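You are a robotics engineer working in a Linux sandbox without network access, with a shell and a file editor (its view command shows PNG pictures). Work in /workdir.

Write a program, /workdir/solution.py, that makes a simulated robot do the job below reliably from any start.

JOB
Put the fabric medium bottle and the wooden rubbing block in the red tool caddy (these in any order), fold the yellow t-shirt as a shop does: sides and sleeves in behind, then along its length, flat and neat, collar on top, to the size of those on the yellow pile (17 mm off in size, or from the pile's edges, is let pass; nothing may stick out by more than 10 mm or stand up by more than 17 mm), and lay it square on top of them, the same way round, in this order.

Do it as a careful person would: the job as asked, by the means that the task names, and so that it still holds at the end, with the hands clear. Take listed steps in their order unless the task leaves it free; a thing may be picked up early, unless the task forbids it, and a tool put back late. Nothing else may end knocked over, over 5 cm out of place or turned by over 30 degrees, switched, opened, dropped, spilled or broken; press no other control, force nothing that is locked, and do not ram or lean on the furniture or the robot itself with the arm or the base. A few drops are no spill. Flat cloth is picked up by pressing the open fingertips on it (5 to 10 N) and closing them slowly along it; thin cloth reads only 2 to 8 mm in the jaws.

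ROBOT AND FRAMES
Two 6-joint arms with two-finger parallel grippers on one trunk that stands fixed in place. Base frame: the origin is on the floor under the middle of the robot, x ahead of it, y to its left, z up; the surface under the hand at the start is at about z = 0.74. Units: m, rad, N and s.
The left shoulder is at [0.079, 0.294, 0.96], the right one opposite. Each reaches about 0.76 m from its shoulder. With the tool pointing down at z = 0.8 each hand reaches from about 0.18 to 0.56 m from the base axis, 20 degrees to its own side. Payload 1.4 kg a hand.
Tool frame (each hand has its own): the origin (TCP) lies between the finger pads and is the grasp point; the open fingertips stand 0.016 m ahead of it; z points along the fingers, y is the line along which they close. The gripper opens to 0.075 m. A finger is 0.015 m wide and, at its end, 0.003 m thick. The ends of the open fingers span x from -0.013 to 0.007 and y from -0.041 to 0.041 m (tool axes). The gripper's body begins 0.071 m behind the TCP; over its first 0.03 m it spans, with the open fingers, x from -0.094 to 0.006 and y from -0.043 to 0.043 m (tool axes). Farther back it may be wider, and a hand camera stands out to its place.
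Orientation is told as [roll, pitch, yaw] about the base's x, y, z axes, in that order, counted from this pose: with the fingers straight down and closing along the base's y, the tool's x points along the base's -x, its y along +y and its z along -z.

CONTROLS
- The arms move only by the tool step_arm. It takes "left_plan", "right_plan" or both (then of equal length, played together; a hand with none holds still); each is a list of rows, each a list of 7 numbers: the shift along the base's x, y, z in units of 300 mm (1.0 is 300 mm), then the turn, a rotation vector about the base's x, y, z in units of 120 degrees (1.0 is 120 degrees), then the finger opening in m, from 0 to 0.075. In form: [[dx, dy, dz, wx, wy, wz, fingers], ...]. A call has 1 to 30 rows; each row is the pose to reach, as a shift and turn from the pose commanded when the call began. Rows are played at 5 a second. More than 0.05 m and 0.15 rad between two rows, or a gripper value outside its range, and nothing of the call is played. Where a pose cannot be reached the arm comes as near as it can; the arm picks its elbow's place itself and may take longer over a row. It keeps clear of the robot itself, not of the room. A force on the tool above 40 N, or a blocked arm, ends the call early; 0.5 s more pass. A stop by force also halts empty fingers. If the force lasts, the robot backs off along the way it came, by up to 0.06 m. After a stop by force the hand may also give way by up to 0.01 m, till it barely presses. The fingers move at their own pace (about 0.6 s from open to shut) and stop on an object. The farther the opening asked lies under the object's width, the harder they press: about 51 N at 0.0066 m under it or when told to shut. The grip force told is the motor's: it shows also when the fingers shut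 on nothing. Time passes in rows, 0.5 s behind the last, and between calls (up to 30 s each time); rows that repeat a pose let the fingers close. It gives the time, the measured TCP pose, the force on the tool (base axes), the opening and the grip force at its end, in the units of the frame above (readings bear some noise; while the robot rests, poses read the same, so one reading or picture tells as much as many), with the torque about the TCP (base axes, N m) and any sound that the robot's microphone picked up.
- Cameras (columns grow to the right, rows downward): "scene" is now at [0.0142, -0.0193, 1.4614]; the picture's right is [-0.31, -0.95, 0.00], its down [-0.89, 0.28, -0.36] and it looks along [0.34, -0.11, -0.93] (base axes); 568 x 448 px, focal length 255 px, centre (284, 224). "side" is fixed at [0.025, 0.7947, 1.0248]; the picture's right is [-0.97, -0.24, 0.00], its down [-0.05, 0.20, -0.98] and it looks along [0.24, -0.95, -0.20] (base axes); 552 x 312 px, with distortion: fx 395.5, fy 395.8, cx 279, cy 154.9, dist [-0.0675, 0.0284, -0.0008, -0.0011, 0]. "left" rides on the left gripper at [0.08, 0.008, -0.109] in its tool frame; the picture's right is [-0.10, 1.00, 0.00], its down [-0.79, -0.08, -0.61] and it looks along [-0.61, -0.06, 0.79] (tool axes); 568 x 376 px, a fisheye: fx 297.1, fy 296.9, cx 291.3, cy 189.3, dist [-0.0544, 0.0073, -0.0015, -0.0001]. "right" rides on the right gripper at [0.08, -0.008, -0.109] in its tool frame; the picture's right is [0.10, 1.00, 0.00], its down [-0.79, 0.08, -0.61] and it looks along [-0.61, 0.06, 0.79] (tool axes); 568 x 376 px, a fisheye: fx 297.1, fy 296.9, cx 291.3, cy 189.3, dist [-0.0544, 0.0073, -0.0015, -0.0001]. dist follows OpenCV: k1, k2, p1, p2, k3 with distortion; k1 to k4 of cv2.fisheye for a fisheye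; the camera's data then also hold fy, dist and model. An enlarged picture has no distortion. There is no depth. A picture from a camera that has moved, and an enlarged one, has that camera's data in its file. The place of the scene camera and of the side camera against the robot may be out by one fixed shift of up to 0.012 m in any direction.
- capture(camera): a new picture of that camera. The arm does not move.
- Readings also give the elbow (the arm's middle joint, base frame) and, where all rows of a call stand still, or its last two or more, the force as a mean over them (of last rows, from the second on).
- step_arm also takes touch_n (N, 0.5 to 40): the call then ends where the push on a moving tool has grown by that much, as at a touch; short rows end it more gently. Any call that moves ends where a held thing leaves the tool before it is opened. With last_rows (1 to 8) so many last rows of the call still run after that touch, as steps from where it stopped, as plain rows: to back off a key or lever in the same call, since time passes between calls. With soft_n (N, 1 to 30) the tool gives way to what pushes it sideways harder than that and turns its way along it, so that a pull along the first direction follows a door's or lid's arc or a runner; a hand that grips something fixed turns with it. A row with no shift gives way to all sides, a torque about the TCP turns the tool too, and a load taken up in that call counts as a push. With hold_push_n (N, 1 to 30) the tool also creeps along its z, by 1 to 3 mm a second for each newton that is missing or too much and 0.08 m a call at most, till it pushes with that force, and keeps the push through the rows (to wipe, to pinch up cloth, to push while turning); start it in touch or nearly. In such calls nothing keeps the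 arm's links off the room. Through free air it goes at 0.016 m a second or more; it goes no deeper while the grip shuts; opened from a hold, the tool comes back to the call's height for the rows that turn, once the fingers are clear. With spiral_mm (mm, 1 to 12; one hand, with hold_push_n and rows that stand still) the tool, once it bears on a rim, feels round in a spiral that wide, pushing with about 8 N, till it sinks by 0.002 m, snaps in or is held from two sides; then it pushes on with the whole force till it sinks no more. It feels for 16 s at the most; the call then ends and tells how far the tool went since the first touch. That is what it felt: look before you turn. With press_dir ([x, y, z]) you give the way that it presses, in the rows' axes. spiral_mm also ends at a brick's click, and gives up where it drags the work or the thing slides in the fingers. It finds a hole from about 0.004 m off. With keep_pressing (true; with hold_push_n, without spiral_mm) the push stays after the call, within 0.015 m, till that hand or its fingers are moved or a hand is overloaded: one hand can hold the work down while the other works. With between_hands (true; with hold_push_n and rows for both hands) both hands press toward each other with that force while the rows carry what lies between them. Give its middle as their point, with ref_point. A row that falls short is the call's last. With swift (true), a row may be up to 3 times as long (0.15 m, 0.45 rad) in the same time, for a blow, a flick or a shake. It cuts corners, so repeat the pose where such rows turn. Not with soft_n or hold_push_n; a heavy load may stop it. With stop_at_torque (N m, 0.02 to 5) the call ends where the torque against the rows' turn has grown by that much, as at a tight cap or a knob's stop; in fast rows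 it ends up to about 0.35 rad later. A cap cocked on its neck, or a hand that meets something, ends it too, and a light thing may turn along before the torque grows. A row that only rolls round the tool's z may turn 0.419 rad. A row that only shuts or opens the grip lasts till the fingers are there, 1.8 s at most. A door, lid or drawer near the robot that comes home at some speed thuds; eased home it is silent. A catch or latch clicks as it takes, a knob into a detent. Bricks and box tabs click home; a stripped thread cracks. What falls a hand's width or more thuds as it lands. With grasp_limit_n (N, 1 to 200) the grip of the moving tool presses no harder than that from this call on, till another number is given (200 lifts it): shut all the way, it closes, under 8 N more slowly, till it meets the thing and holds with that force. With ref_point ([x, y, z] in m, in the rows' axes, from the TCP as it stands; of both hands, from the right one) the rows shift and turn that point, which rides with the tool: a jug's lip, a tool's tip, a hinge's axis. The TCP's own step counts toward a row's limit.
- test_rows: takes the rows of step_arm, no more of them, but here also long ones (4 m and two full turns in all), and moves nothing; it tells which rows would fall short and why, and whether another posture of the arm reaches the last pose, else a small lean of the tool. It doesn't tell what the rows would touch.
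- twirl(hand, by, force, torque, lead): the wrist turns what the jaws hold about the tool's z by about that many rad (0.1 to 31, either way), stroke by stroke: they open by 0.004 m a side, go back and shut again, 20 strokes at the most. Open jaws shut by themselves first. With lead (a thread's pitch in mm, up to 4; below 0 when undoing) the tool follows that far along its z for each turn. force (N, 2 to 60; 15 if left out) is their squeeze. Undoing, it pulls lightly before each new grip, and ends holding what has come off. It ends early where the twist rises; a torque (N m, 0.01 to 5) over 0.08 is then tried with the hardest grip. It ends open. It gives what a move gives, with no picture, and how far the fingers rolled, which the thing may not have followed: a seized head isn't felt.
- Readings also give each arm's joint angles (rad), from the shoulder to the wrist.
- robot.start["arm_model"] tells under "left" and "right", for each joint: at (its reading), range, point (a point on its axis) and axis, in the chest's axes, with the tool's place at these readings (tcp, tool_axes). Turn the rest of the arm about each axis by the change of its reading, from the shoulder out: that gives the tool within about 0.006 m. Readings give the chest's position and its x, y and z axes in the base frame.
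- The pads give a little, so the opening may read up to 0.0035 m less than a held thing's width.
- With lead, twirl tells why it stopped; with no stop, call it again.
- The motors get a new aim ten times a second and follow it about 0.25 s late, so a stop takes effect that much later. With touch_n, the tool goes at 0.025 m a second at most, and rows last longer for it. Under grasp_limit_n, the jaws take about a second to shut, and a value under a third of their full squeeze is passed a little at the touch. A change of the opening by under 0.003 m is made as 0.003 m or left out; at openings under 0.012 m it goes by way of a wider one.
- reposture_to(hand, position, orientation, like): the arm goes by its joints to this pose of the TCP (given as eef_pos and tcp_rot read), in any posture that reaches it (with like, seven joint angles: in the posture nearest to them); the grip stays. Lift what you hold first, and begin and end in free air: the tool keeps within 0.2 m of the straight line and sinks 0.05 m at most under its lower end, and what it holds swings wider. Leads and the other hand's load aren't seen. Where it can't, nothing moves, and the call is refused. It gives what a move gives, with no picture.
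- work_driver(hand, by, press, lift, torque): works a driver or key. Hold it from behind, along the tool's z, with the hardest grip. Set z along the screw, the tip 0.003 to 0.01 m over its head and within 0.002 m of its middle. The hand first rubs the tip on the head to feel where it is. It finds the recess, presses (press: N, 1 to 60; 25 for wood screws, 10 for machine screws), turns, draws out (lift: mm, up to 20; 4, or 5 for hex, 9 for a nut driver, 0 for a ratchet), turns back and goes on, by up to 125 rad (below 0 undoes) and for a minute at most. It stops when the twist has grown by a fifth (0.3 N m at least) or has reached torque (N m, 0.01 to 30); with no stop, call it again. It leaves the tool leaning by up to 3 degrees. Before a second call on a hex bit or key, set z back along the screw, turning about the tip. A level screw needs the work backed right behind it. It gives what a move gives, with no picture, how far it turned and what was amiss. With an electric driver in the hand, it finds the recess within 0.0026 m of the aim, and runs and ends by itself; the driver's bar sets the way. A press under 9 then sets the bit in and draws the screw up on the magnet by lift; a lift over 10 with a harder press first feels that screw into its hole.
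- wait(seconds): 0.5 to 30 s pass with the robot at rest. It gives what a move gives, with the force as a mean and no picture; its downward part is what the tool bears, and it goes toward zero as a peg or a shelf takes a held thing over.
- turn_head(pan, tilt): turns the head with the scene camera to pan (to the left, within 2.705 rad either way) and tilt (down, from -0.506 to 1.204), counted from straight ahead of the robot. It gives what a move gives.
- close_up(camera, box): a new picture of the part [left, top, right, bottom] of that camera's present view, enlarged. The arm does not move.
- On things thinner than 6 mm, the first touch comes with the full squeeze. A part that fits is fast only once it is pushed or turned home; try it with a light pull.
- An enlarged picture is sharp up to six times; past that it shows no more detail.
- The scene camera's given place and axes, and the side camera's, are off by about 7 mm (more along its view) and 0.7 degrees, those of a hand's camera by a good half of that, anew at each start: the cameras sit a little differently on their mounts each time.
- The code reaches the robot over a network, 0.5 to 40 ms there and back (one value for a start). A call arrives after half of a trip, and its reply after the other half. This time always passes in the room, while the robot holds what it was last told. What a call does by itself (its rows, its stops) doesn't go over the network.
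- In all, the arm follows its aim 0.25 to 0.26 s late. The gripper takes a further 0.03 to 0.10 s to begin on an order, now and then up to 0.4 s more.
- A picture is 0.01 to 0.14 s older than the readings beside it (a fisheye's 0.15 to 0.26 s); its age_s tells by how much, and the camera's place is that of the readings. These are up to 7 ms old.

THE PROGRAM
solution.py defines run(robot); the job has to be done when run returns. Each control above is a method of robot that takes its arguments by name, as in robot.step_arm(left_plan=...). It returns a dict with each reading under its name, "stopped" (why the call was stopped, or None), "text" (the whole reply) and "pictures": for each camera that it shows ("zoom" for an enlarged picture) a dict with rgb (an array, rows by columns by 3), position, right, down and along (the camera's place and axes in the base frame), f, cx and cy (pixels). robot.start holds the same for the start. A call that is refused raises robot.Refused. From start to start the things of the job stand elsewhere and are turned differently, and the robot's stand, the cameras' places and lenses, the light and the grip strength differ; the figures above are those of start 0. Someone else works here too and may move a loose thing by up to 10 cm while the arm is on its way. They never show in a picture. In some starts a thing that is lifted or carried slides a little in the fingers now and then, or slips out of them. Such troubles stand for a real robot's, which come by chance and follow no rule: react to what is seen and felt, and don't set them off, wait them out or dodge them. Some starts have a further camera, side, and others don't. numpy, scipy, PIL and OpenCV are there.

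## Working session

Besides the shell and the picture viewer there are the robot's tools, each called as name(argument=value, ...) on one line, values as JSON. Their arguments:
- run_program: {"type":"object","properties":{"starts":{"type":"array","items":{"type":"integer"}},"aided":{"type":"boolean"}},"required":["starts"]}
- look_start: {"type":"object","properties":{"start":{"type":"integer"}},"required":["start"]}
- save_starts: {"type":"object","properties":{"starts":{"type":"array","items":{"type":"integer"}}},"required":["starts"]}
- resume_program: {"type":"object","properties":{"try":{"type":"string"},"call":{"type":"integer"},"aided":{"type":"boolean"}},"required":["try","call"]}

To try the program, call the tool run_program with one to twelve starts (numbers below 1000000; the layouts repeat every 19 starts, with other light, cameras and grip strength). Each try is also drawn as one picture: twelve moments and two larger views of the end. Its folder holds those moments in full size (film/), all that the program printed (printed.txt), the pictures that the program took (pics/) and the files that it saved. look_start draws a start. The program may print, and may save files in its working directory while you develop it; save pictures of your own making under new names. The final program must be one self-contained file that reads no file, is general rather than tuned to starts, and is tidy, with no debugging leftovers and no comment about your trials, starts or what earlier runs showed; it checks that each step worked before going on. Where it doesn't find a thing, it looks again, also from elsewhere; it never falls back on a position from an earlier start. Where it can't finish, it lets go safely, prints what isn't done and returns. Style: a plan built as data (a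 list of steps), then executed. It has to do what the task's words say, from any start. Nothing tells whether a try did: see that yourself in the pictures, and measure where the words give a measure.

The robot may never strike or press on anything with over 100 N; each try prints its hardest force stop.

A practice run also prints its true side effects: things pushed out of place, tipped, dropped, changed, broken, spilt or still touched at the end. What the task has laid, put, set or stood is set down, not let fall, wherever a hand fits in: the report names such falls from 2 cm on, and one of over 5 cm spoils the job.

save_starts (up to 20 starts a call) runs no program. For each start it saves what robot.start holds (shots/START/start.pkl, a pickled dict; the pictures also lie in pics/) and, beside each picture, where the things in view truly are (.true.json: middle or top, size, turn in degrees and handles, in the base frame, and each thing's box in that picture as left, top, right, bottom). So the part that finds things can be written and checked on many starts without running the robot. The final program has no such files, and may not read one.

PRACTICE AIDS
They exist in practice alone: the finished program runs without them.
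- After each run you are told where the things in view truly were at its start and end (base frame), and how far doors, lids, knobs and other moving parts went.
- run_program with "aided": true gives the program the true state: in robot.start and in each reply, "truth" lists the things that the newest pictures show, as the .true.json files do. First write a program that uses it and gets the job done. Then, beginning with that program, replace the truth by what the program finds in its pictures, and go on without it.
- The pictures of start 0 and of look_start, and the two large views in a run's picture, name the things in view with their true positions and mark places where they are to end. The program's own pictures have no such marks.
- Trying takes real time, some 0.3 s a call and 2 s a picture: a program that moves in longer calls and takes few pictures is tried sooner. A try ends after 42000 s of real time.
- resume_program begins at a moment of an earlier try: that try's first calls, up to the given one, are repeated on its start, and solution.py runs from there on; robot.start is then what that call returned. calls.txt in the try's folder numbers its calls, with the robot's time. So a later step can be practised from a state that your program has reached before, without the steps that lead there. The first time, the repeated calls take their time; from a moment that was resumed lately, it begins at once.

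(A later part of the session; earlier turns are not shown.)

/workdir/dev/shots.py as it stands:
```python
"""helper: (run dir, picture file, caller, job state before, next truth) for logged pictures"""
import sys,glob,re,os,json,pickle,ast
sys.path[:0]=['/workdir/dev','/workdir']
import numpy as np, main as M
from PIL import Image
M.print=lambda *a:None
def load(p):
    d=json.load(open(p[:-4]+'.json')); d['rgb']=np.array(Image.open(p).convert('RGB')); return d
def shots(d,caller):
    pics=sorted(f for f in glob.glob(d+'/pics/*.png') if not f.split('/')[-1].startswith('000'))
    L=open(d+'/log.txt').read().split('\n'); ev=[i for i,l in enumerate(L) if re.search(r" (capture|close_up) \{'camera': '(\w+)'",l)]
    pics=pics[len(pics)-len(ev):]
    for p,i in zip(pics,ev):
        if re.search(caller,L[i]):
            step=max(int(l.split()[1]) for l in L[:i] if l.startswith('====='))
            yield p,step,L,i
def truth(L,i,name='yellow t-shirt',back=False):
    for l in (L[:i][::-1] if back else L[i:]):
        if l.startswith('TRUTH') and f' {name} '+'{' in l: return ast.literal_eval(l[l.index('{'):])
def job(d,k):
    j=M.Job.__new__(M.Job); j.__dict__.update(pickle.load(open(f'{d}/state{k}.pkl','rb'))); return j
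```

View /workdir/dev/t.png

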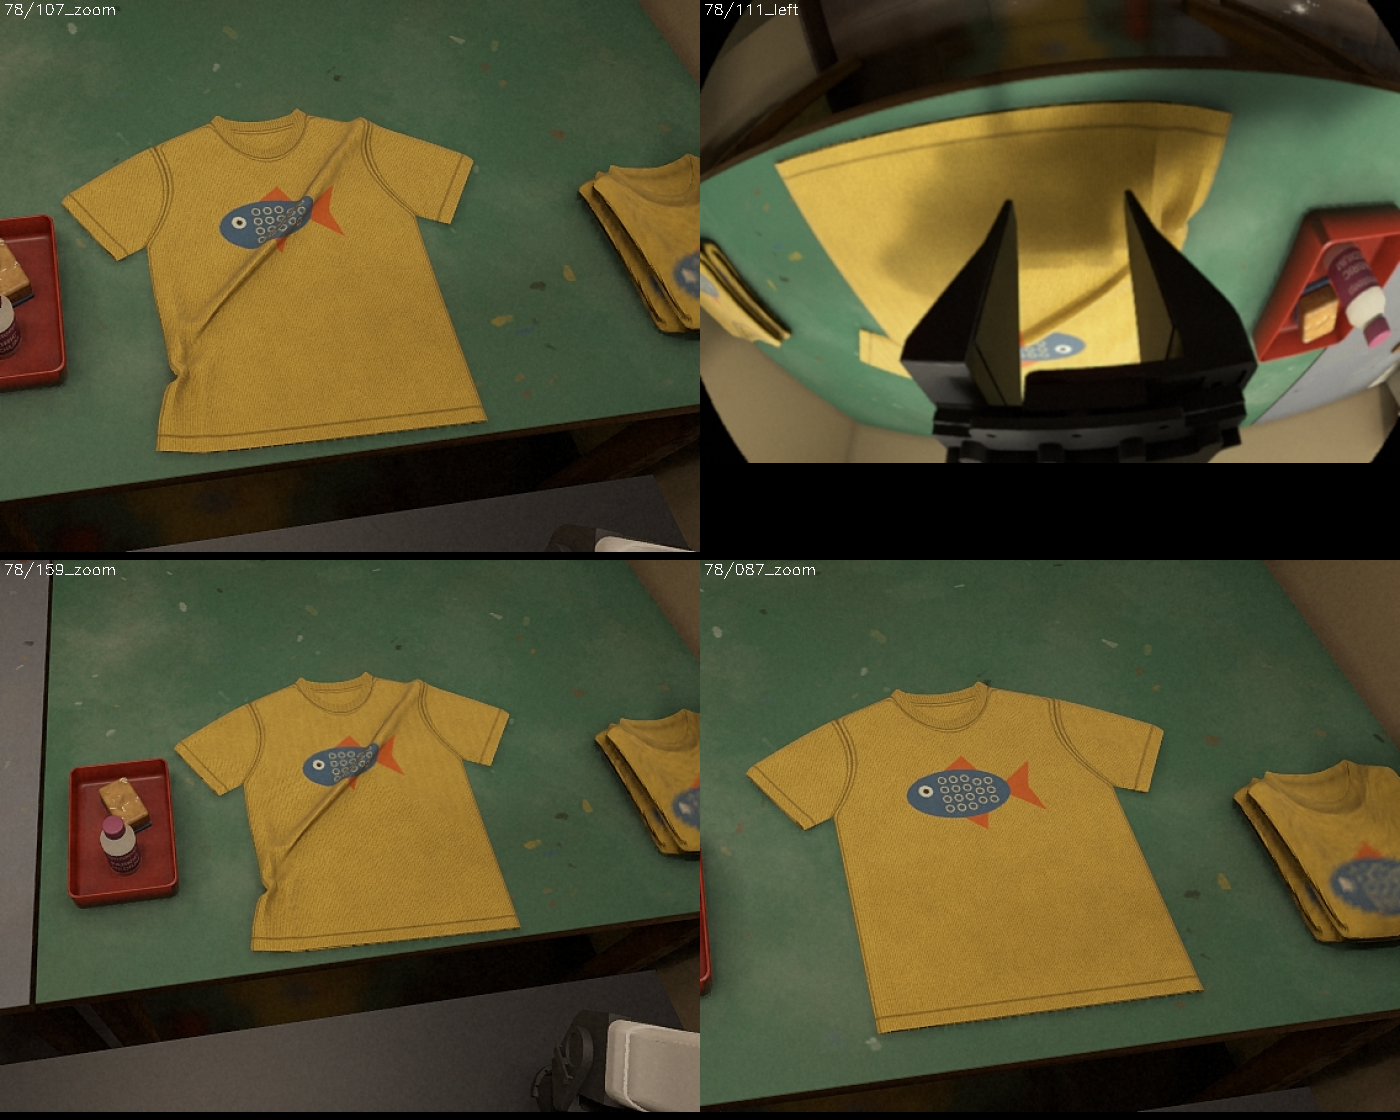

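```bash
cd /workdir/dev && cat an98.py; for r in 036 037 038 039 040; do python3 an98.py $r; done 2>&1 | cut -c1-220
```

```text
from shots import *
from builtins import print
import sys
np.set_printoptions(precision=0,suppress=True,linewidth=220)
def own(T):
    k=np.array(T['corners']); k=k[np.argsort(k[:,0])]
    a=k[2:,:2].mean(0)-k[:2,:2].mean(0); a/=np.linalg.norm(a); n=np.array([-a[1],a[0]]); o=k[:,:2].mean(0)
    f=lambda x:(np.array(x)[...,:2]-o)@n*1000
    return k,f
for d in sorted(glob.glob('/workdir/runs/%s_*'%sys.argv[1])):
    t=open(d+'/log.txt').read()
    if 'saved 5' not in t: continue
    s=t.split('===== 5')[1].split('===== 6')[0]; L=s.split('\n')
    C=[l for l in L if 'carry_cloth' in l and ' p=' in l]
    P=lambda l:np.array([float(x) for x in re.search(r'p=\[(.*?)\]',l)[1].split()])*1000
    E=lambda l:np.array([float(x) for x in re.search(r' e=\[(.*?)\]',l)[1].split()])
    Ln=lambda l:np.array([float(x) for x in re.search(r'lean=\[(.*?)\]',l)[1].split()])
    T=truth(L,0); k,f=own(T)
    w=lambda k,f:(abs(np.diff(f(k[:2]))[0]),abs(np.diff(f(k[2:]))[0]))
    fin=''
    for tag in('folded','done'):
        m=re.search(r'TRUTH %s yellow t-shirt (.*)'%tag,t)
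        if m: T2=eval(m[1]); k2,f2=own(T2); fin+=' %s %3.0f %3.0f'%(tag,*w(k2,f2))+' slv %3.0f %3.0f'%tuple(f2(T2['own_corners'])[2:])
    lt,rt,le,re_=C[-4:]
    print(d[14:].ljust(12).replace('start',''),'L%d'%(int(d.split('start')[1])%19),'hem %3.0f sh %3.0f'%w(k,f),'own',f(T['own_corners']),'nk %3.0f'%f(T['neck']),'| Lturn z %3.0f dy %3.0f'%(P(lt)[2]-743,P(le)[1]-P(lt)[1]),'| R x %3.0f z %3.0f dy %3.0f'%(P(rt)[0],P(rt)[2]-743,P(re_)[1]-P(rt)[1]),Ln(rt),'span %3.0f'%np.linalg.norm(P(re_)-P(le)),fin)
036_10  L10 hem 167 sh 174 own [ 25. -11.  67. -60.] nk  -1 | Lturn z 168 dy 220 | R x 612 z 171 dy 240 [-9. 30.  2.] span 367  folded 171 174 slv  66 -53 done 167 176 slv  61 -55
036_28  L9 hem 166 sh 159 own [ 49.  -0.  76. -56.] nk  -8 | Lturn z 171 dy 219 | R x 676 z 168 dy 238 [-7. 40. -1.] span 374  folded 169 166 slv  68 -57 done 159 181 slv  60 -54
036_4   L4 hem 172 sh 168 own [ 21. -25.  68. -73.] nk  -6 | Lturn z 172 dy 225 | R x 677 z 166 dy 237 [-4. 40.  0.] span 374  folded 166 168 slv  66 -68
036_40  L2 hem 175 sh 159 own [ 39. -14.  70. -66.] nk   1 | Lturn z 169 dy 221 | R x 646 z 169 dy 236 [-7. 34.  0.] span 372  folded 176 162 slv  70 -61 done 176 185 slv  70 -49
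036_7   L7 hem 178 sh 161 own [ 27. -27.  74. -65.] nk  -9 | Lturn z 169 dy 222 | R x 641 z 168 dy 241 [-10.  34.   2.] span 374  folded 164 165 slv  78 -60 done 166 168 slv  68 -65
037_12  L12 hem 192 sh 184 own [ 49. -34.  50. -47.] nk  -2 | Lturn z 176 dy 233 | R x 621 z 175 dy 248 [-7. 31.  0.] span 367  folded 183 198 slv  33 -34 done 176 217 slv  38 -29
037_14  L14 hem 193 sh 179 own [ 44. -38.  66. -50.] nk  -9 | Lturn z 172 dy 227 | R x 646 z 176 dy 248 [-8. 34.  0.] span 372  folded 176 185 slv  59 -45
037_17  L17 hem 185 sh 179 own [ 55. -22.  71. -27.] nk  -9 | Lturn z 170 dy 229 | R x 623 z 176 dy 245 [-8. 29.  0.] span 369  folded 185 187 slv  55 -33
037_4   L4 hem 181 sh 169 own [ 33. -17.  70. -64.] nk -13 | Lturn z 179 dy 230 | R x 681 z 171 dy 243 [-3. 42.  0.] span 379  folded 179 170 slv  64 -56
037_40  L2 hem 198 sh 187 own [ 38. -75.  59. -44.] nk -14 | Lturn z 174 dy 229 | R x 641 z 176 dy 244 [-10.  34.   0.] span 366  folded 186 246 slv   6 -10 done 169 241 slv -11 -12
037_9   L9 hem 188 sh 163 own [ 43. -34.  62. -55.] nk  -6 | Lturn z 169 dy 226 | R x 671 z 173 dy 245 [-8. 40.  0.] span 372  folded 176 212 slv  34 -40 done 170 222 slv  25 -41
038_12  L12 hem 201 sh 172 own [ 56. -63.  68. -48.] nk  -6 | Lturn z 173 dy 233 | R x 621 z 178 dy 244 [-8. 30.  1.] span 362  folded 181 174 slv  61 -49 done 171 190 slv  58 -44
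038_14  L14 hem 195 sh 186 own [ 36. -64.  35. -49.] nk  -8 | Lturn z 179 dy 231 | R x 654 z 176 dy 249 [-11.  34.   3.] span 375  folded 202 191 slv  26 -41
038_17  L17 hem 193 sh 185 own [ 42. -27.  58. -34.] nk  -7 | Lturn z 170 dy 232 | R x 620 z 177 dy 246 [-9. 29.  0.] span 367  folded 192 193 slv  51 -31 done 205 189 slv  40  12
038_4   L4 hem 169 sh 159 own [ 30. -19.  79. -59.] nk  -9 | Lturn z 175 dy 227 | R x 673 z 170 dy 244 [-5. 40.  0.] span 373  folded 178 163 slv  79 -54
038_40  L2 hem 163 sh 189 own [ 18. -23.  40. -48.] nk   3 | Lturn z 174 dy 228 | R x 649 z 175 dy 246 [-9. 36.  0.] span 380  folded 192 197 slv  36 -41 done 160 204 slv  37 -38
038_9   L9 hem 187 sh 177 own [ 43. -24.  67. -54.] nk  -8 | Lturn z 174 dy 228 | R x 676 z 173 dy 243 [-8. 41.  0.] span 373  folded 178 178 slv  64 -51 done 169 207 slv  58 -54
039_47  L9 hem 183 sh 170 own [ 42. -20.  68. -53.] nk  -4 | Lturn z 171 dy 225 | R x 673 z 174 dy 244 [-9. 41.  0.] span 369  folded 191 170 slv  66 -51 done 175 176 slv  67 -50
039_52  L14 hem 177 sh 166 own [ 36. -16.  70. -50.] nk -15 | Lturn z 168 dy 221 | R x 635 z 174 dy 249 [-9. 31.  0.] span 361  folded 169 182 slv  54 -46 done 152 183 slv  34 -55
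039_55  L17 hem 184 sh 200 own [ 28. -38.  31. -32.] nk  10 | Lturn z 166 dy 222 | R x 632 z 177 dy 248 [-9. 31.  0.] span 375  folded 188 208 slv  22 -27 done 185 223 slv  22 -24
039_57  L0 hem 177 sh 176 own [ 33. -41.  56. -46.] nk  -1 | Lturn z 164 dy 218 | R x 626 z 175 dy 248 [-10.  33.   0.] span 371  folded 188 186 slv  49 -41 done 181 198 slv  55 -27
039_59  L2 hem 175 sh 182 own [ 39. -10.  72. -41.] nk -21 | Lturn z 170 dy 224 | R x 636 z 177 dy 246 [-8. 32.  0.] span 364  folded 182 183 slv  73 -38 done 172 187 slv  69 -37
039_61  L4 hem 176 sh 174 own [ 50. -19.  68. -50.] nk  -5 | Lturn z 171 dy 222 | R x 684 z 172 dy 241 [-9. 43.  0.] span 383  folded 179 173 slv  67 -48 done 166 185 slv  66 -48
040_49  L11 hem 168 sh 187 own [ 25. -14.  63. -46.] nk  -4 | Lturn z 160 dy 214 | R x 619 z 168 dy 241 [-10.  30.   0.] span 363  folded 179 187 slv  58 -49 done 156 195 slv  52 -52
040_60  L3 hem 176 sh 189 own [ 54. -30.  59. -43.] nk  -3 | Lturn z 163 dy 212 | R x 623 z 172 dy 240 [-7. 32.  0.] span 375  folded 173 192 slv  54 -43 done 169 205 slv  52 -39
040_66  L9 hem 203 sh 198 own [ 37. -69.  31. -47.] nk  10 | Lturn z 164 dy 207 | R x 677 z 180 dy 236 [-9. 41.  0.] span 371  folded 178 197 slv  29 -46 done 171 222 slv  25 -44
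040_74  L17 hem 160 sh 192 own [ 18. -10.  59. -47.] nk  -7 | Lturn z 165 dy 211 | R x 624 z 177 dy 241 [-10.  29.   0.] span 367  folded 174 194 slv  54 -46 done 169 204 slv  54 -42
040_80  L4 hem 185 sh 176 own [ 41. -40.  67. -46.] nk   1 | Lturn z 164 dy 212 | R x 685 z 177 dy 242 [-10.  44.   0.] span 385  folded 174 184 slv  60 -49 done 174 188 slv  61 -49
```

```bash
cd /workdir && cat src/d_arms.py
```

```text
# ---------------------------------------------------------------- arms

SHOULDERS = {"left": np.array([0.06, 0.3, 0.96]), "right": np.array([0.06, -0.3, 0.96])}
OTHER = {"left": "right", "right": "left"}
UPPER_ARM, FOREARM, CRANK = 0.264, np.hypot(0.245, 0.06), np.arctan2(0.06, 0.245)
JOINT_LOWS = np.array([-1.536, 0.035, -1.536, 0.035, -2.059]) + 0.05
JOINT_HIGHS = np.array([2.059, 3.054, 1.536, 3.107, 2.059]) - 0.05
LEAST_SLACK = 0.022
FINGERS_DOWN = np.diag([-1.0, 1.0, -1.0])
TCP_TO_TIP = np.array([-0.003, 0.0, 0.016])
# What sticks out of a hand, in tool axes from the fingertips: the wrist, the camera, the racks and
# the heels of the fingers; and the room that each, and last the wrist's motor, needs from things.
HAND_PARTS = np.array([(-0.041, 0, -0.1823), (0.083, 0, -0.125), (-0.04, 0.08, -0.10), (-0.04, -0.08, -0.10),
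                       (-0.091, 0.043, -0.087), (-0.091, -0.043, -0.087)])
PART_ROOM = np.array([0.05, 0.028, 0.02, 0.02, 0.008, 0.008, 0.046])
WRIST_MOTOR = 0.06
# The room that the upper arm, the forearm and the hand's parts need from the other arm.
ARM_ROOM = np.array([0.085] * 4 + [0.065] + [0.075] * 5 + [0.05] + [0.075, 0.025, 0.02, 0.02, 0.012, 0.012, 0.02])
ARM_MARGINS = (0.024, 0.034, 0.045, 0.008)
# Boxes as (least corner, greatest corner).
TABLE = (-1, -2, 0), (2, 2, TABLE_Z + 0.008)
PLATFORM = (-1, -0.46, 0), (0.178, 0.46, 0.842)
ROW_SHIFT, ROW_TURN = 0.043, 0.14
# How far an arm may lie from its readings, as a shift and an angle for each joint, and how much of that is play.
ARM_ERRORS = np.array([0.012, 0.01, 0.008, *np.radians([0.7, 0.4, 0.9, 3.0, 2.0, 1.5])])
ARM_PLAY = np.array([0.0015, 0.0015, 0.001, *np.radians([0.1, 0.1, 0.1, 0.5, 0.45, 0.4])])
DOWNWARD = {"press_dir": [0, 0, -1]}


def lean_changes(most_yaw, most_roll):
    """Changes of (yaw, pitch, roll), the least disturbing first."""
    changes = np.stack(np.meshgrid(np.arange(-most_yaw, most_yaw + 1, 6), np.arange(-60, 61, 2),
                                   np.arange(-most_roll, most_roll + 1, 3)), -1).reshape(-1, 3)
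    return changes[np.argsort(np.square(changes * [1.5, 1, 1]).sum(1), kind="stable")]


ANY_CHANGES, PINCH_CHANGES = lean_changes(12, 63), lean_changes(48, 0)


def attitude(lean):
    """Tool axes for (yaw, pitch, roll). Pitch swings the fingertips ahead, roll swings them to the left."""
    yaw, pitch, roll = np.moveaxis(np.asarray(lean, float), -1, 0)
    return Rotation.from_euler("ZXY", np.stack([yaw, roll, -pitch], -1), degrees=True).as_matrix() @ FINGERS_DOWN


@dataclass(frozen=True)
class Pose:
    """Where the fingertips are, how the hand leans and how far it is open."""
    tip: np.ndarray
    lean: np.ndarray
    opening: float

    @property
    def tcp(self):
        return self.tip - attitude(self.lean) @ TCP_TO_TIP

    def shifted(self, shift):
        return replace(self, tip=self.tip + shift)

    def opened(self, opening):
        return replace(self, opening=opening)

    def towards(self, other, part):
        return Pose(self.tip + part * (other.tip - self.tip),
                    np.add(self.lean, part * np.subtract(other.lean, self.lean)), other.opening)

    def row_to(self, other):
        turn = Rotation.from_matrix(attitude(other.lean) @ attitude(self.lean).T).as_rotvec()
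        return [*(other.tcp - self.tcp) / 0.3, *turn / np.radians(120), other.opening]


PARKED = {"left": Pose(np.array([0.38, 0.42, 1.12]), (15, 60, 0), 0.045),
          "right": Pose(np.array([0.42, -0.42, 1.28]), (-15, 80, 0), 0.045)}


def arm_shape(hand, tip, axes):
    """For each set of tool axes: points along the arm, and how much more it could stretch (0 past a joint's end)."""
    parts = tip + HAND_PARTS @ axes.transpose(0, 2, 1)
    wrist = parts[:, 0] - SHOULDERS[hand]
    azimuth = np.arctan2(wrist[:, 1], wrist[:, 0])
    turned = Rotation.from_euler("z", -azimuth[:, None]).as_matrix() @ axes @ FINGERS_DOWN
    pitch = np.arctan2(turned[:, 0, 2], turned[:, 2, 2])
    # Places in the arm's plane are complex numbers: up + outward * 1j.
    far = wrist[:, 2] + 1j * (np.hypot(wrist[:, 0], wrist[:, 1]) - 0.02) + 0.074 * np.exp(1j * pitch)
    bend = np.arccos(np.clip((abs(far) ** 2 - UPPER_ARM ** 2 - FOREARM ** 2) / (2 * UPPER_ARM * FOREARM), -1, 1))
    shoulder = np.angle(far) - np.angle(UPPER_ARM + FOREARM * np.exp(1j * bend))
    joints = np.stack([shoulder, bend + CRANK, pitch + np.pi - shoulder - bend - CRANK,
                       np.arccos(np.clip(turned[:, 1, 2], -1, 1)), np.arctan2(turned[:, 1, 0], turned[:, 1, 1])], 1)
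    chain = np.hstack([np.outer(np.exp(1j * shoulder), np.linspace(0.05, UPPER_ARM, 5)),
                       far[:, None] - np.outer(np.exp(1j * (shoulder + bend + CRANK)), np.linspace(0.245, 0, 6)),
                       (far - (0.074 - 1j * WRIST_MOTOR) * np.exp(1j * pitch))[:, None]])
    outward, azimuth = chain.imag + 0.02, azimuth[:, None]
    links = SHOULDERS[hand] + np.stack([outward * np.cos(azimuth), outward * np.sin(azimuth), chain.real], -1)
    within = ((joints > JOINT_LOWS) & (joints < JOINT_HIGHS)).all(1)
    return np.concatenate([links[:, :-1], parts, links[:, -1:]], 1), (UPPER_ARM + FOREARM - abs(far)) * within


def leverage(hand, pose):
    """How the fingertips shift and turn with a shift of the whole arm and with an error in each of its six joints."""
    axes, shoulder = attitude([pose.lean]), SHOULDERS[hand]
    elbow, forearm, wrist = arm_shape(hand, pose.tip, axes)[0][0, [4, 10, 11]]
    across = normed(np.cross(UP, wrist - shoulder))
    joints = np.array([UP, across, across, across, normed(np.cross(across, wrist - forearm)), axes[0, :, 2]])
    levers = pose.tip - np.array([shoulder, shoulder, elbow, forearm, wrist, wrist])
    return np.hstack([np.eye(6, 3), np.hstack([np.cross(joints, levers), joints]).T])


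def spaced(at, ends, pace):
    """Evenly spaced rows ({hand: pose}) from one row to another."""
    need = 0.0
    for hand, end in ends.items():
        yaw, pitch, roll = np.radians(np.abs(np.subtract(end.lean, at[hand].lean)))
        need = max(need, np.linalg.norm(end.tip - at[hand].tip) / pace, np.hypot(yaw + pitch, roll) / ROW_TURN)
    count = max(1, int(np.ceil(need - 1e-6)))
    return [{hand: at[hand].towards(end, k / count) for hand, end in ends.items()} for k in range(1, count + 1)]


def filled(start, rows, pace):
    """Some rows with as many more between them as a pace needs."""
    return [row for at, ends in zip([start] + rows, rows) for row in spaced(at, ends, pace)]


class Arms:
    """Moves the hands. Places are as the scene camera sees them; `errors` are what the arms' readings miss of that."""

    def __init__(self, robot):
        self.robot = robot
        self.reading = robot.start
        self.obstacles = {"table": TABLE, "platform": PLATFORM}
        self.errors = {hand: np.zeros(9) for hand in HANDS}
        self.doubts = {hand: np.diag(ARM_ERRORS) ** 2 for hand in HANDS}
        self.aim = {hand: self.measured(hand) for hand in HANDS}

    def width(self, hand):
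        return self.reading[hand + "_width"]

    def offset(self, hand, pose):
        """How far the fingertips truly lie from where they are read, in some pose."""
        return leverage(hand, pose)[:3] @ self.errors[hand]

    def as_read(self, hand, pose):
        return pose.shifted(-self.offset(hand, pose))

    def read(self, hand):
        turn = Rotation.from_euler("xyz", self.reading[hand + "_tcp_rot"])
        yaw, roll, pitch = turn.as_euler("ZXY", degrees=True)
        tip = self.reading[hand + "_eef_pos"] + turn.apply(FINGERS_DOWN @ TCP_TO_TIP)
        return Pose(tip, np.array([yaw, -pitch, roll]), min(self.width(hand), 0.075))

    def measured(self, hand):
        pose = self.read(hand)
        return pose.shifted(self.offset(hand, pose))

    def levelled(self, hand, pose):
        """The pose, rolled against the hand's present error, so that both fingertips are truly as high."""
        twist = np.degrees(leverage(hand, pose)[3:5] @ self.errors[hand])
        error = self.measured(hand).lean[2] - self.aim[hand].lean[2] + twist @ unit(pose.lean[0])
        pose = replace(pose, lean=pose.lean - np.clip([0, 0, error], -7, 7))
        return self.posture(hand, pose, PINCH_CHANGES[:100], slack=0.004) or pose

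    def set_errors(self, hand, errors):
        self.aim[hand] = self.aim[hand].shifted(leverage(hand, self.aim[hand])[:3] @ (errors - self.errors[hand]))
        self.errors[hand] = errors

    def correct(self, hand, shift):
        """Notes that the whole arm lies so much farther on than was thought."""
        self.set_errors(hand, self.errors[hand] + np.pad(shift, (0, 6)))

    def calibrate(self, hand, view, outline):
        """Weighs what a hand's camera shows of an outline against what is known of the arm (a Kalman step).

        Returns the view from where the camera truly is, or None if the outline is not seen.
        """
        pose = self.read(hand)
        levers, doubt = leverage(hand, pose), self.doubts[hand] + np.diag(ARM_PLAY) ** 2
        expected, spread = levers @ self.errors[hand], levers @ doubt @ levers.T
        view, tip = view.moved(expected, pose.tip), pose.tip + expected[:3]
        fit = register(view, outline, tip, spread, noise=5.0)
        if fit.matched < 160 or np.linalg.norm(fit.motion[:3]) > 0.04:
            return None
        gain = doubt @ levers.T
        self.set_errors(hand, self.errors[hand] + gain @ np.linalg.solve(spread, fit.motion))
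        self.doubts[hand] = doubt - gain @ np.linalg.solve(np.eye(6) + fit.knowledge @ spread, fit.knowledge) @ gain.T
        return view.moved(fit.motion, tip)

    def allows(self, hand, tip, leans, other=None, margin=0.005, slack=LEAST_SLACK):
        """For each lean, whether the hand can be at tip with it, clear of things and of the other hand's pose."""
        leans = np.atleast_2d(leans)
        offset = self.offset(hand, Pose(tip, leans[0], 0.0))
        points, spare = arm_shape(hand, tip - offset, attitude(leans))
        free = spare > slack
        parts = points[:, -len(PART_ROOM):]
        for low, high in [PLATFORM, *(np.subtract(box, offset) for box in self.obstacles.values())]:
            free &= (np.linalg.norm(parts - np.clip(parts, low, high), axis=2) > PART_ROOM).all(1)
        if other is not None:
            others = arm_shape(OTHER[hand], self.as_read(OTHER[hand], other).tip, attitude([other.lean]))[0][0]
            gaps = np.linalg.norm(points[free][:, :, None] - others, axis=3) - ARM_ROOM - ARM_ROOM[:, None]
            free[free] = (gaps > margin).all((1, 2))
        return free

    def posture(self, hand, pose, changes=ANY_CHANGES, rolls=(0,), **limits):
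        """The pose, leaning as little otherwise as the arm needs to take it with any of some rolls; None if no lean will do."""
        for some in np.split(changes, [1, 100, 500, 1500, 3000, 6000]):
            if len(some):
                free = np.all([self.allows(hand, pose.tip, pose.lean + some + (0, 0, roll), **limits) for roll in rolls], 0)
                if free.any():
                    return replace(pose, lean=pose.lean + some[free.argmax()])
        return None

    def move(self, ways, pace=ROW_SHIFT):
        """Takes each hand through its list of poses, leaning as it has to. Returns False if they are stopped."""
        wanted = filled(self.aim, [dict(zip(ways, leg)) for leg in zip(*ways.values())], pace)
        for margin in ARM_MARGINS:
            rows = [self.leaning(row, margin) for row in wanted]
            samples = [rows[k] for k in np.linspace(0, len(rows) - 1, min(len(rows), 30)).round().astype(int)]
            if "fall short" in self.robot.test_rows(**self._plans(samples))["text"]:
                continue
            if self.play(rows) or self.reading["stopped"]:
                return self.reading["stopped"] is None
            gaps = [sum(np.linalg.norm(row[hand].tip - self.aim[hand].tip) for hand in row) for row in wanted]
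            wanted = wanted[np.argmin(gaps):]
        raise Trouble("an arm finds no clear way")

    def leaning(self, row, margin=ARM_MARGINS[0]):
        """The row, with leans that the arms can take. Where both hands move, the left one makes room for the right one."""
        row = dict(row)
        for hand in sorted(row, reverse=True):
            other = None if hand == "right" and "left" in row else {**self.aim, **row}[OTHER[hand]]
            for room, slack in ((margin, LEAST_SLACK), (margin / 2, LEAST_SLACK), (0.0, 0.015), (-0.01, 0.008)):
                pose = self.posture(hand, row[hand], other=other, margin=room, slack=slack)
                if pose:
                    row[hand] = pose
                    break
        return row

    def _plans(self, rows):
        starts = {hand: self.as_read(hand, self.aim[hand]) for hand in rows[0]}
        return {hand + "_plan": [start.row_to(self.as_read(hand, row[hand])) for row in rows] for hand, start in starts.items()}

    def play(self, rows, pace=ROW_SHIFT, **options):
        """Plays rows ({hand: pose}) as they are. Returns whether they ran to their end."""
        rows = filled(self.aim, rows, pace)
        for part in np.array_split(np.array(rows), -(-len(rows) // 30)):
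            self.reading = self.robot.step_arm(**self._plans(part), **options)
            ended = self.reading["stopped"] is None and "out of reach" not in self.reading["text"]
            for hand, pose in part[-1].items():
                self.aim[hand] = pose if ended else self.measured(hand).opened(pose.opening)
                if "hold_push_n" in options:
                    sink = self.measured(hand).tip[2] - 0.006 - self.aim[hand].tip[2]
                    self.aim[hand] = self.aim[hand].shifted(sink * UP)
            if not ended:
                return False
        return True

    def settle(self, goals, keep=np.eye(3)):
        """Takes up most of the lag of the soft joints. `keep` projects out directions that must not be forced."""
        misses = {hand: keep @ (goal.tip - self.measured(hand).tip) for hand, goal in goals.items()}
        row = {hand: self.aim[hand].shifted(np.clip(0.7 * miss, -0.012, 0.012))
               for hand, miss in misses.items() if np.linalg.norm(miss) > 0.0035}
        if row:
            self.play([row])

    def grip(self, hands, opening, **options):
        return self.play([{hand: self.aim[hand].opened(opening) for hand in hands}], **options)

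    def lower(self, hands, z, force, near=0.018):
        """Lowers the hands toward a height until they are borne.

        The joints' friction reads as force too, so a stop counts only near that height or once they get no farther.
        """
        for _ in range(6):
            before = np.array([self.measured(hand).tip[2] for hand in hands])
            ended = self.play([{hand: replace(self.aim[hand], tip=raised(self.aim[hand].tip, z)) for hand in hands}],
                              pace=0.008, touch_n=force)
            heights = np.array([self.measured(hand).tip[2] for hand in hands])
            if ended or heights.min() < z + near or (before - heights).min() < 0.003:
                return

    def touch_down(self, hands, force):
        """Lets the hands creep down until they press with the force. Returns whether all of them do."""
        for _ in range(9):
            heights = {hand: self.measured(hand).tip[2] for hand in hands}
            self.play([{hand: self.aim[hand] for hand in hands}] * 3, hold_push_n=force, **DOWNWARD)
            hands = [hand for hand, z in heights.items()
                     if self.reading[hand + "_wrist_force"][2] < force + 8 * (z - self.measured(hand).tip[2] > 0.0015)]
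            if not hands:
                break
        return not hands

    def park(self, hands=HANDS, rise=0.05):
        """Takes the hands out of the scene camera's way, where the commanded poses are set anew."""
        self.move({hand: [self.aim[hand].shifted(rise * UP), PARKED[hand]] for hand in hands})
        for hand in hands:
            turn = Rotation.from_matrix(attitude(self.aim[hand].lean) @ FINGERS_DOWN)
            self.reading = self.robot.reposture_to(
                hand=hand, position=self.as_read(hand, self.aim[hand]).tcp.tolist(),
                orientation=turn.as_euler("xyz").tolist(), like=list(self.reading[hand + "_joint angles"]))
```

```bash
cd /workdir/dev && ls -d src_0*; for r in 034 035 036 037 038 039 040; do echo "== $r"; sed -n '/^HEM_POINT/,/^def locate_shirt/p' src_$r/f_fold.py | grep -v '^#' | grep -v '^$' | grep -v '^def'; done; diff <(sed -n '/^def fold_sides/,/^# ------/p' src_036/f_fold.py) <(sed -n '/^def fold_sides/,/^# ------/p' src_040/f_fold.py); grep -n "^RELEASE\|^PINCH_OPENING\|^RIDGE" src_03[4-9]/f_fold.py src_040/f_fold.py
```

```text
src_021
src_026
src_027
src_031
src_033
src_034
src_035
src_036
src_037
src_038
src_039
src_040
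== 034
HEM_POINT, SHOULDER_POINT, SIDE_POINT = np.array([(0.028, 0.092), (0.392, 0.092), (0.13, 0.135)])
NEAREST_HEM, STRIP_ANGLE, STRIP_Y = 0.245, -5.0, -0.04
TAUT = 0.012
ZIGZAG = [(-0.06, 0.355)] * 4 + [(0.025, 0.316), (0.147, 0.234), (0.217, 0.166),
                                 (0.184, 0.166), (0.095, 0.052), (0.06, 0.026), (RIDGE, 0.012)]
TRAILING = {"left": -30, "right": 0}
== 035
HEM_POINT, SHOULDER_POINT, SIDE_POINT = np.array([(0.028, 0.092), (0.392, 0.092), (0.13, 0.135)])
HEM_RANGE, STRIP_ANGLE, STRIP_Y = (0.245, 0.303), -5.0, -0.04
TAUT = 0.012
ZIGZAG = [(-0.06, 0.355)] * 4 + [(0.025, 0.316), (0.158, 0.236), (0.235, 0.172),
                                 (0.196, 0.172), (0.1, 0.055), (0.06, 0.026), (RIDGE, 0.012)]
TRAILING = {"left": -30, "right": 0}
== 036
HEM_POINT, SHOULDER_POINT, SIDE_POINT = np.array([(0.028, 0.092), (0.392, 0.092), (0.13, 0.135)])
HEM_RANGE, STRIP_ANGLE, STRIP_Y = (0.245, 0.303), -5.0, -0.04
TAUT = 0.012
ZIGZAG = [(-0.06, 0.355)] * 4 + [(0.025, 0.316), (0.158, 0.236), (0.235, 0.172),
                                 (0.196, 0.172), (0.1, 0.055), (0.06, 0.026), (RIDGE, 0.012)]
TURNING, TRAILING = {"left": 0.008, "right": 0.024}, {"left": -30, "right": 0}
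== 037
HEM_POINT, SHOULDER_POINT, SIDE_POINT = np.array([(0.028, 0.098), (0.392, 0.098), (0.13, 0.135)])
HEM_RANGE, STRIP_ANGLE, STRIP_Y = (0.26, 0.303), -5.0, -0.03
TAUT = 0.012
ZIGZAG = [(-0.044, 0.361)] * 4 + [(0.041, 0.322), (0.174, 0.242), (0.251, 0.178),
                                  (0.212, 0.178), (0.106, 0.058), (0.06, 0.026), (RIDGE, 0.012)]
TURNING, TRAILING = {"left": 0.0, "right": 0.016}, {"left": -30, "right": 0}
== 038
HEM_POINT, SHOULDER_POINT, SIDE_POINT = np.array([(0.028, 0.098), (0.392, 0.098), (0.13, 0.135)])
HEM_RANGE, STRIP_ANGLE, STRIP_Y = (0.26, 0.303), -5.0, -0.03
TAUT = 0.012
ZIGZAG = [(-0.044, 0.361)] * 4 + [(0.041, 0.322), (0.174, 0.242), (0.251, 0.178),
                                  (0.212, 0.178), (0.106, 0.058), (0.06, 0.026), (RIDGE, 0.012)]
TURNING, TRAILING = {"left": 0.0, "right": 0.016}, {"left": -30, "right": 0}
== 039
HEM_POINT, SHOULDER_POINT, SIDE_POINT = np.array([(0.028, 0.091), (0.392, 0.098), (0.13, 0.135)])
HEM_RANGE, STRIP_ANGLE, STRIP_Y = (0.26, 0.303), -5.0, -0.03
TAUT = 0.012
ZIGZAGS = {"left": [(-0.06, 0.355)] * 4 + [(0.025, 0.316), (0.158, 0.236), (0.243, 0.172),
                                           (0.204, 0.172), (0.1, 0.055), (0.06, 0.026), (RIDGE, 0.012)],
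           "right": [(-0.044, 0.361)] * 4 + [(0.041, 0.322), (0.174, 0.242), (0.267, 0.178),
                                             (0.228, 0.178), (0.106, 0.058), (0.06, 0.026), (RIDGE, 0.012)]}
TRAILING = {"left": -30, "right": 0}
== 040
HEM_POINT, SHOULDER_POINT, SIDE_POINT = np.array([(0.028, 0.086), (0.392, 0.095), (0.13, 0.135)])
HEM_RANGE, STRIP_ANGLE, STRIP_Y = (0.26, 0.303), -5.0, -0.03
TAUT = 0.012
ZIGZAGS = {"left": [(-0.066, 0.35)] * 4 + [(0.019, 0.311), (0.15, 0.231), (0.233, 0.166),
                                            (0.194, 0.166), (0.096, 0.053), (0.06, 0.026), (RIDGE, 0.012)],
           "right": [(-0.052, 0.357)] * 4 + [(0.033, 0.318), (0.166, 0.238), (0.263, 0.174),
                                             (0.224, 0.174), (0.103, 0.056), (0.06, 0.026), (RIDGE, 0.012)]}
DROOP, DROOP_FROM = 0.12, 0.62
TRAILING = {"left": -30, "right": 0}
11,12c11,13
<         ways[hand] += [Pose(raised(crease.at((HEM_POINT[0] + u, -aside - TURNING[hand] * (aside > 0.19))), CLOTH_Z + height),
<                             lean, 0.0) for aside, height in ZIGZAG]
---
>         droop = DROOP * max(crease.origin[0] + HEM_POINT[0] + u - DROOP_FROM, 0.0)
>         ways[hand] += [Pose(raised(crease.at((HEM_POINT[0] + u, -aside)), CLOTH_Z + height + droop * (height > 0.1)), lean, 0.0)
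>                        for aside, height in ZIGZAGS[hand]]
21c22
<     job.hook("strip")
---
>     job.hook("strip")  # DEV
src_034/f_fold.py:4:PINCH_OPENING, PINCH_PUSH = 0.045, 5
src_034/f_fold.py:6:RIDGE, HOVER = 0.018, 0.062
src_034/f_fold.py:8:RELEASE = [(0.008, 0.0, 0.024), (0.016, 0.03, 0.024)]
src_035/f_fold.py:4:PINCH_OPENING, PINCH_PUSH = 0.045, 5
src_035/f_fold.py:6:RIDGE, HOVER = 0.018, 0.062
src_035/f_fold.py:8:RELEASE = [(0.008, 0.0, 0.024), (0.016, 0.03, 0.024)]
src_036/f_fold.py:4:PINCH_OPENING, PINCH_PUSH = 0.045, 5
src_036/f_fold.py:6:RIDGE, HOVER = 0.018, 0.062
src_036/f_fold.py:8:RELEASE = [(0.008, 0.0, 0.024), (0.016, 0.03, 0.024)]
src_037/f_fold.py:4:PINCH_OPENING, PINCH_PUSH = 0.045, 5
src_037/f_fold.py:6:RIDGE, HOVER = 0.018, 0.062
src_037/f_fold.py:8:RELEASE = [(0.008, 0.0, 0.024), (0.016, 0.03, 0.024)]
src_038/f_fold.py:4:PINCH_OPENING, PINCH_PUSH = 0.045, 5
src_038/f_fold.py:6:RIDGE, HOVER = 0.018, 0.062
src_038/f_fold.py:9:RELEASE = [(0.008, 0.0, 0.024), (0.016, 0.03, 0.024)]
src_039/f_fold.py:4:PINCH_OPENING, PINCH_PUSH = 0.045, 5
src_039/f_fold.py:6:RIDGE, HOVER = 0.018, 0.062
src_039/f_fold.py:9:RELEASE = [(0.008, 0.0, 0.024), (0.016, 0.03, 0.024)]
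src_040/f_fold.py:4:PINCH_OPENING, PINCH_PUSH = 0.045, 5
src_040/f_fold.py:6:RIDGE, HOVER = 0.018, 0.062
src_040/f_fold.py:9:RELEASE = [(0.008, 0.0, 0.024), (0.016, 0.03, 0.024)]
```

```bash
cd /workdir/dev && for r in 030 031 032 033 034 035; do python3 an98.py $r; done 2>&1 | cut -c1-200; cat harness.py; cat sol040.py
```

```text
031_1   L1 hem  36 sh   0 own [ 8. -3. -8. 28.] nk   5 | Lturn z 165 dy 197 | R x 617 z 162 dy 195 [-8. 30.  0.] span 373  folded 185 181 slv  10 -48 done 202 172 slv  10 -32
031_10  L10 hem  26 sh   0 own [12.  1. -3. 30.] nk   8 | Lturn z 164 dy 195 | R x 614 z 166 dy 198 [-9. 30.  3.] span 369  folded 187 195 slv   5 -35 done 225 185 slv -70 -23
031_13  L13 hem  17 sh  13 own [ 13.  -3. -24.  45.] nk   5 | Lturn z 168 dy 194 | R x 625 z 154 dy 197 [-11.  41.  -1.] span 366  folded 156 141 slv  24 -64 done 227 142 slv -75 -18
031_18  L18 hem  25 sh   0 own [  9.   4. -13.  45.] nk   1 | Lturn z 165 dy 195 | R x 608 z 155 dy 196 [-9. 31. -1.] span 375  folded 173 187 slv  23 -39 done  68 154 slv -40 -45
031_2   L2 hem  44 sh   0 own [ 22. -19.  -5.  29.] nk   2 | Lturn z 161 dy 196 | R x 629 z 166 dy 195 [-3. 32.  0.] span 371  folded 188 191 slv  49 -38 done 213 158 slv -14 -32
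031_4   L4 hem  17 sh  10 own [  6.  -6. -23.  37.] nk   7 | Lturn z 167 dy 196 | R x 634 z 151 dy 196 [-10.  37.  -1.] span 379  folded 171 155 slv  60 -51 done 204 131 slv -53  -6
034_10  L10 hem 108 sh 204 own [-36.  54. 102. -59.] nk -87 | Lturn z 166 dy 196 | R x 618 z 166 dy 195 [-8. 31. -1.] span 369  folded 154 165 slv  76 -35
034_12  L12 hem 117 sh 219 own [-37.  58. 110. -52.] nk -88 | Lturn z 162 dy 196 | R x 616 z 168 dy 202 [-6. 28.  3.] span 370  folded 156 188 slv  67 -37 done 165 196 slv  68 -34
034_18  L18 hem  98 sh 202 own [-30.  38. 101. -55.] nk -102 | Lturn z 169 dy 199 | R x 609 z 154 dy 198 [-9. 32. -1.] span 368  folded 164 195 slv  71 -31 done 158 206 slv  69 -31
034_2   L2 hem  74 sh 192 own [-19.  25.  96. -42.] nk -81 | Lturn z 167 dy 196 | R x 625 z 165 dy 195 [-11.  30.   0.] span 364  folded 173 191 slv  51 -42
034_4   L4 hem 103 sh 217 own [-30.  39. 108. -50.] nk -87 | Lturn z 164 dy 191 | R x 693 z 160 dy 193 [-10.  45.   0.] span 386  folded 149 163 slv  85 -57
034_9   L9 hem  96 sh 221 own [-27.  32. 111. -53.] nk -93 | Lturn z 163 dy 189 | R x 682 z 164 dy 194 [-7. 42.  0.] span 377  folded 153 171 slv  78 -59 done 156 168 slv  77 -56
035_10  L10 hem 166 sh 147 own [ 27. -13.  64. -58.] nk  -4 | Lturn z 171 dy 219 | R x 615 z 170 dy 217 [-9. 30.  2.] span 367  folded 172 173 slv  24 -49 done 158 191 slv  37 -21
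035_12  L12 hem 168 sh 151 own [ 34.  -3.  66. -59.] nk  20 | Lturn z 168 dy 209 | R x 612 z 171 dy 213 [-6. 28.  0.] span 362  folded 156 201 slv  45 -36 done 158 202 slv  39 -37
035_18  L18 hem 188 sh 167 own [ 39. -37.  75. -42.] nk  -6 | Lturn z 175 dy 217 | R x 608 z 160 dy 216 [-9. 31. -1.] span 368  folded 174 200 slv  52 -20 done 166 209 slv  52 -12
035_2   L2 hem 168 sh 175 own [ 13. -23.  68. -62.] nk  -9 | Lturn z 167 dy 214 | R x 654 z 170 dy 217 [-11.  36.   3.] span 377  folded 172 195 slv  12 -39 done 167 175 slv   9  10
035_4   L4 hem 172 sh 168 own [ 18. -15.  67. -62.] nk  -5 | Lturn z 174 dy 211 | R x 685 z 165 dy 212 [-10.  43.   0.] span 382  folded 167 175 slv  64 -65 done 158 178 slv  63 -61
"""dev wrapper: logs every call, pickles the job after each step, can resume."""
import sys,os,re,time,pickle,builtins,traceback,shutil,inspect
import numpy as np
sys.path.insert(0,'/workdir')
shutil.copy('/workdir/main.py','main_used.py')
import main as M
np.set_printoptions(precision=4,suppress=True,linewidth=200)
LOG=open('log.txt','a',buffering=1)
def log(*a): builtins.print(*a,file=LOG)
M.print=log
START=int(re.findall(r'start(\d+)',os.getcwd())[0])
class Spy:
    def __init__(s,robot): s.r=robot; s.Refused=robot.Refused; s.start=robot.start; s.n=0; s.t0=time.time(); s.job=None; s.T={}; s.pend=None; s.note(robot.start)
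    def note(s,r):
        for t in r.get('truth') or []:
            n=t['name']
            if 'folded' in n: n='pile' if t['centre'][2]>0.76 else 'pile0'
            s.T[n]=t
    def flush(s):
        if s.pend:
            tag,hs,r=s.pend; s.pend=None; a=s.job.arms
            for h in hs:
                m=a.measured(h)
                log(f"{tag} {h[0].upper()} p={m.tip} e={np.round((m.tip-a.aim[h].tip)*1000).astype(int)} lean={np.round(m.lean).astype(int)} F={r[h+'_wrist_force']} w={r[h+'_width']} g={r[h+'_gripper_force']}")
            extra=[t for t in r['text'].split('\n') if not t.startswith(('clock','left_','right_','chest','head')) and 'joints allow' not in t and not t.startswith('stops so far')]
            if extra or r['stopped']: log('    !',r['stopped'],extra)
    def __getattr__(s,name):
        f=getattr(s.r,name)
        def g(**kw):
            s.flush()
            r=f(**kw); s.n+=1; s.note(r)
            st=[x.function for x in inspect.stack(0) if x.filename.endswith('main.py') and x.function not in('play','<genexpr>','<dictcomp>')]
            tag=f"#{s.n} t={r.get('clock')} rt={time.time()-s.t0:.0f} {'<'.join(st[:2])}"
            if name=='step_arm':
                hs=[h for h in M.HANDS if h+'_plan' in kw]; s.pend=(tag+f" n={len(kw[hs[0]+'_plan'])}",hs,r)
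            elif name=='test_rows':
                if 'fall short' in r['text']: log(tag,'TEST',r['text'][:300])
            else: log(tag,name,kw)
            return r
        return g
def wrap(name):
    f=getattr(M,name)
    def g(*a,**k):
        r=f(*a,**k)
        d=r
        if name=='measure_packet': d=(a[0].shirt,round(a[0].packet_length,4))
        if name=='register': d=((r.motion*[1000,1000,1000,57,57,57]).round(1),r.matched)
        log('   >',name,d); return r
    setattr(M,name,g)
for n in 'register see_pile find_caddy measure_packet measure_shirt look_for hover_over'.split():
    if hasattr(M,n): wrap(n)
def truth(spy,tag=''):
    for k in('yellow t-shirt','pile','pile0'):
        if k in spy.T: log('TRUTH',tag,k,{a:b for a,b in spy.T[k].items() if a not in('name','box','size','foot_top_z')})
def drive(robot,steps=None,resume=None,after=None):
    spy=Spy(robot); job=M.Job(spy); spy.job=job
    if resume:
        d=pickle.load(open(resume,'rb')); spy.n=d.pop('n'); job.__dict__.update(d); job.robot=spy; job.arms.robot=spy
    for k,(name,action,*args) in enumerate(M.PLAN):
        if steps is not None and k not in steps: continue
        log('=====',k,name)
        try: action(job,*args)
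        except Exception as e:
            spy.flush(); log('FAILED',traceback.format_exc()); print('FAILED at',k,repr(e))
            try:
                job.arms.grip(M.HANDS,0.03); job.arms.park(); job.look((0.17,0.75,-0.5,0.2)); truth(spy)
            except Exception: log(traceback.format_exc())
            return job
        spy.flush(); log('errors',{h:np.r_[e[:3]*1000,np.degrees(e[3:])].round(1) for h,e in job.arms.errors.items()}); truth(spy,'(last seen)')
        job.robot=job.arms.robot=None
        pickle.dump(dict(job.__dict__,n=spy.n),open(f'state{k}.pkl','wb')); job.robot=job.arms.robot=spy
        log('saved',k,'at call',spy.n)
        if after: after(k,job,spy)
    return job
import sys; sys.path.insert(0,'/workdir/dev')
from harness import *
def side(spy,pts):
    if 'sv' not in spy.__dict__:
        try: spy.sv=M.View(spy.capture(camera='side')['pictures']['side'])
        except spy.Refused: spy.sv=None
    if spy.sv is None: return
    px=spy.sv.project(np.array(pts)); lo=np.clip(px.min(0),0,(500,280)).astype(int); hi=np.clip(px.max(0),lo+30,(552,312)).astype(int)
    try: spy.close_up(camera='side',box=[*lo.tolist(),*hi.tolist()])
    except Exception as e: log('side failed',e)
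def hook(job,tag):
    spy=job.robot; log('HOOK',tag)
    if tag=='strip': side(spy,[(.2,-.04,.72),(.75,-.04,.72),(.2,-.2,.85)])
    elif tag=='top':
        x,y=job.arms.aim['left'].tip[:2]
        side(spy,[(x-.06,y+.05,.73),(x+.28,y+.05,.73),(x-.06,y-.15,.86),(x+.28,y-.15,.86)])
    else:
        x,y=job.pile.origin if tag in('laid','done','home','over','climb') else job.shirt.at((-.115,0))
        d=.3 if tag in('over','climb') else .16
        side(spy,[(x-.16,y+.1,.73),(x+d,y+.1,.73),(x-.16,y-.1,.88),(x+d,y-.1,.88)])
        if tag in('done',): job.look((x-.17,x+.17,y-.17,y+.17))
    spy.wait(seconds=.5); truth(spy,tag)
M.Job.hook=hook
def run(robot):
    drive(robot)
```

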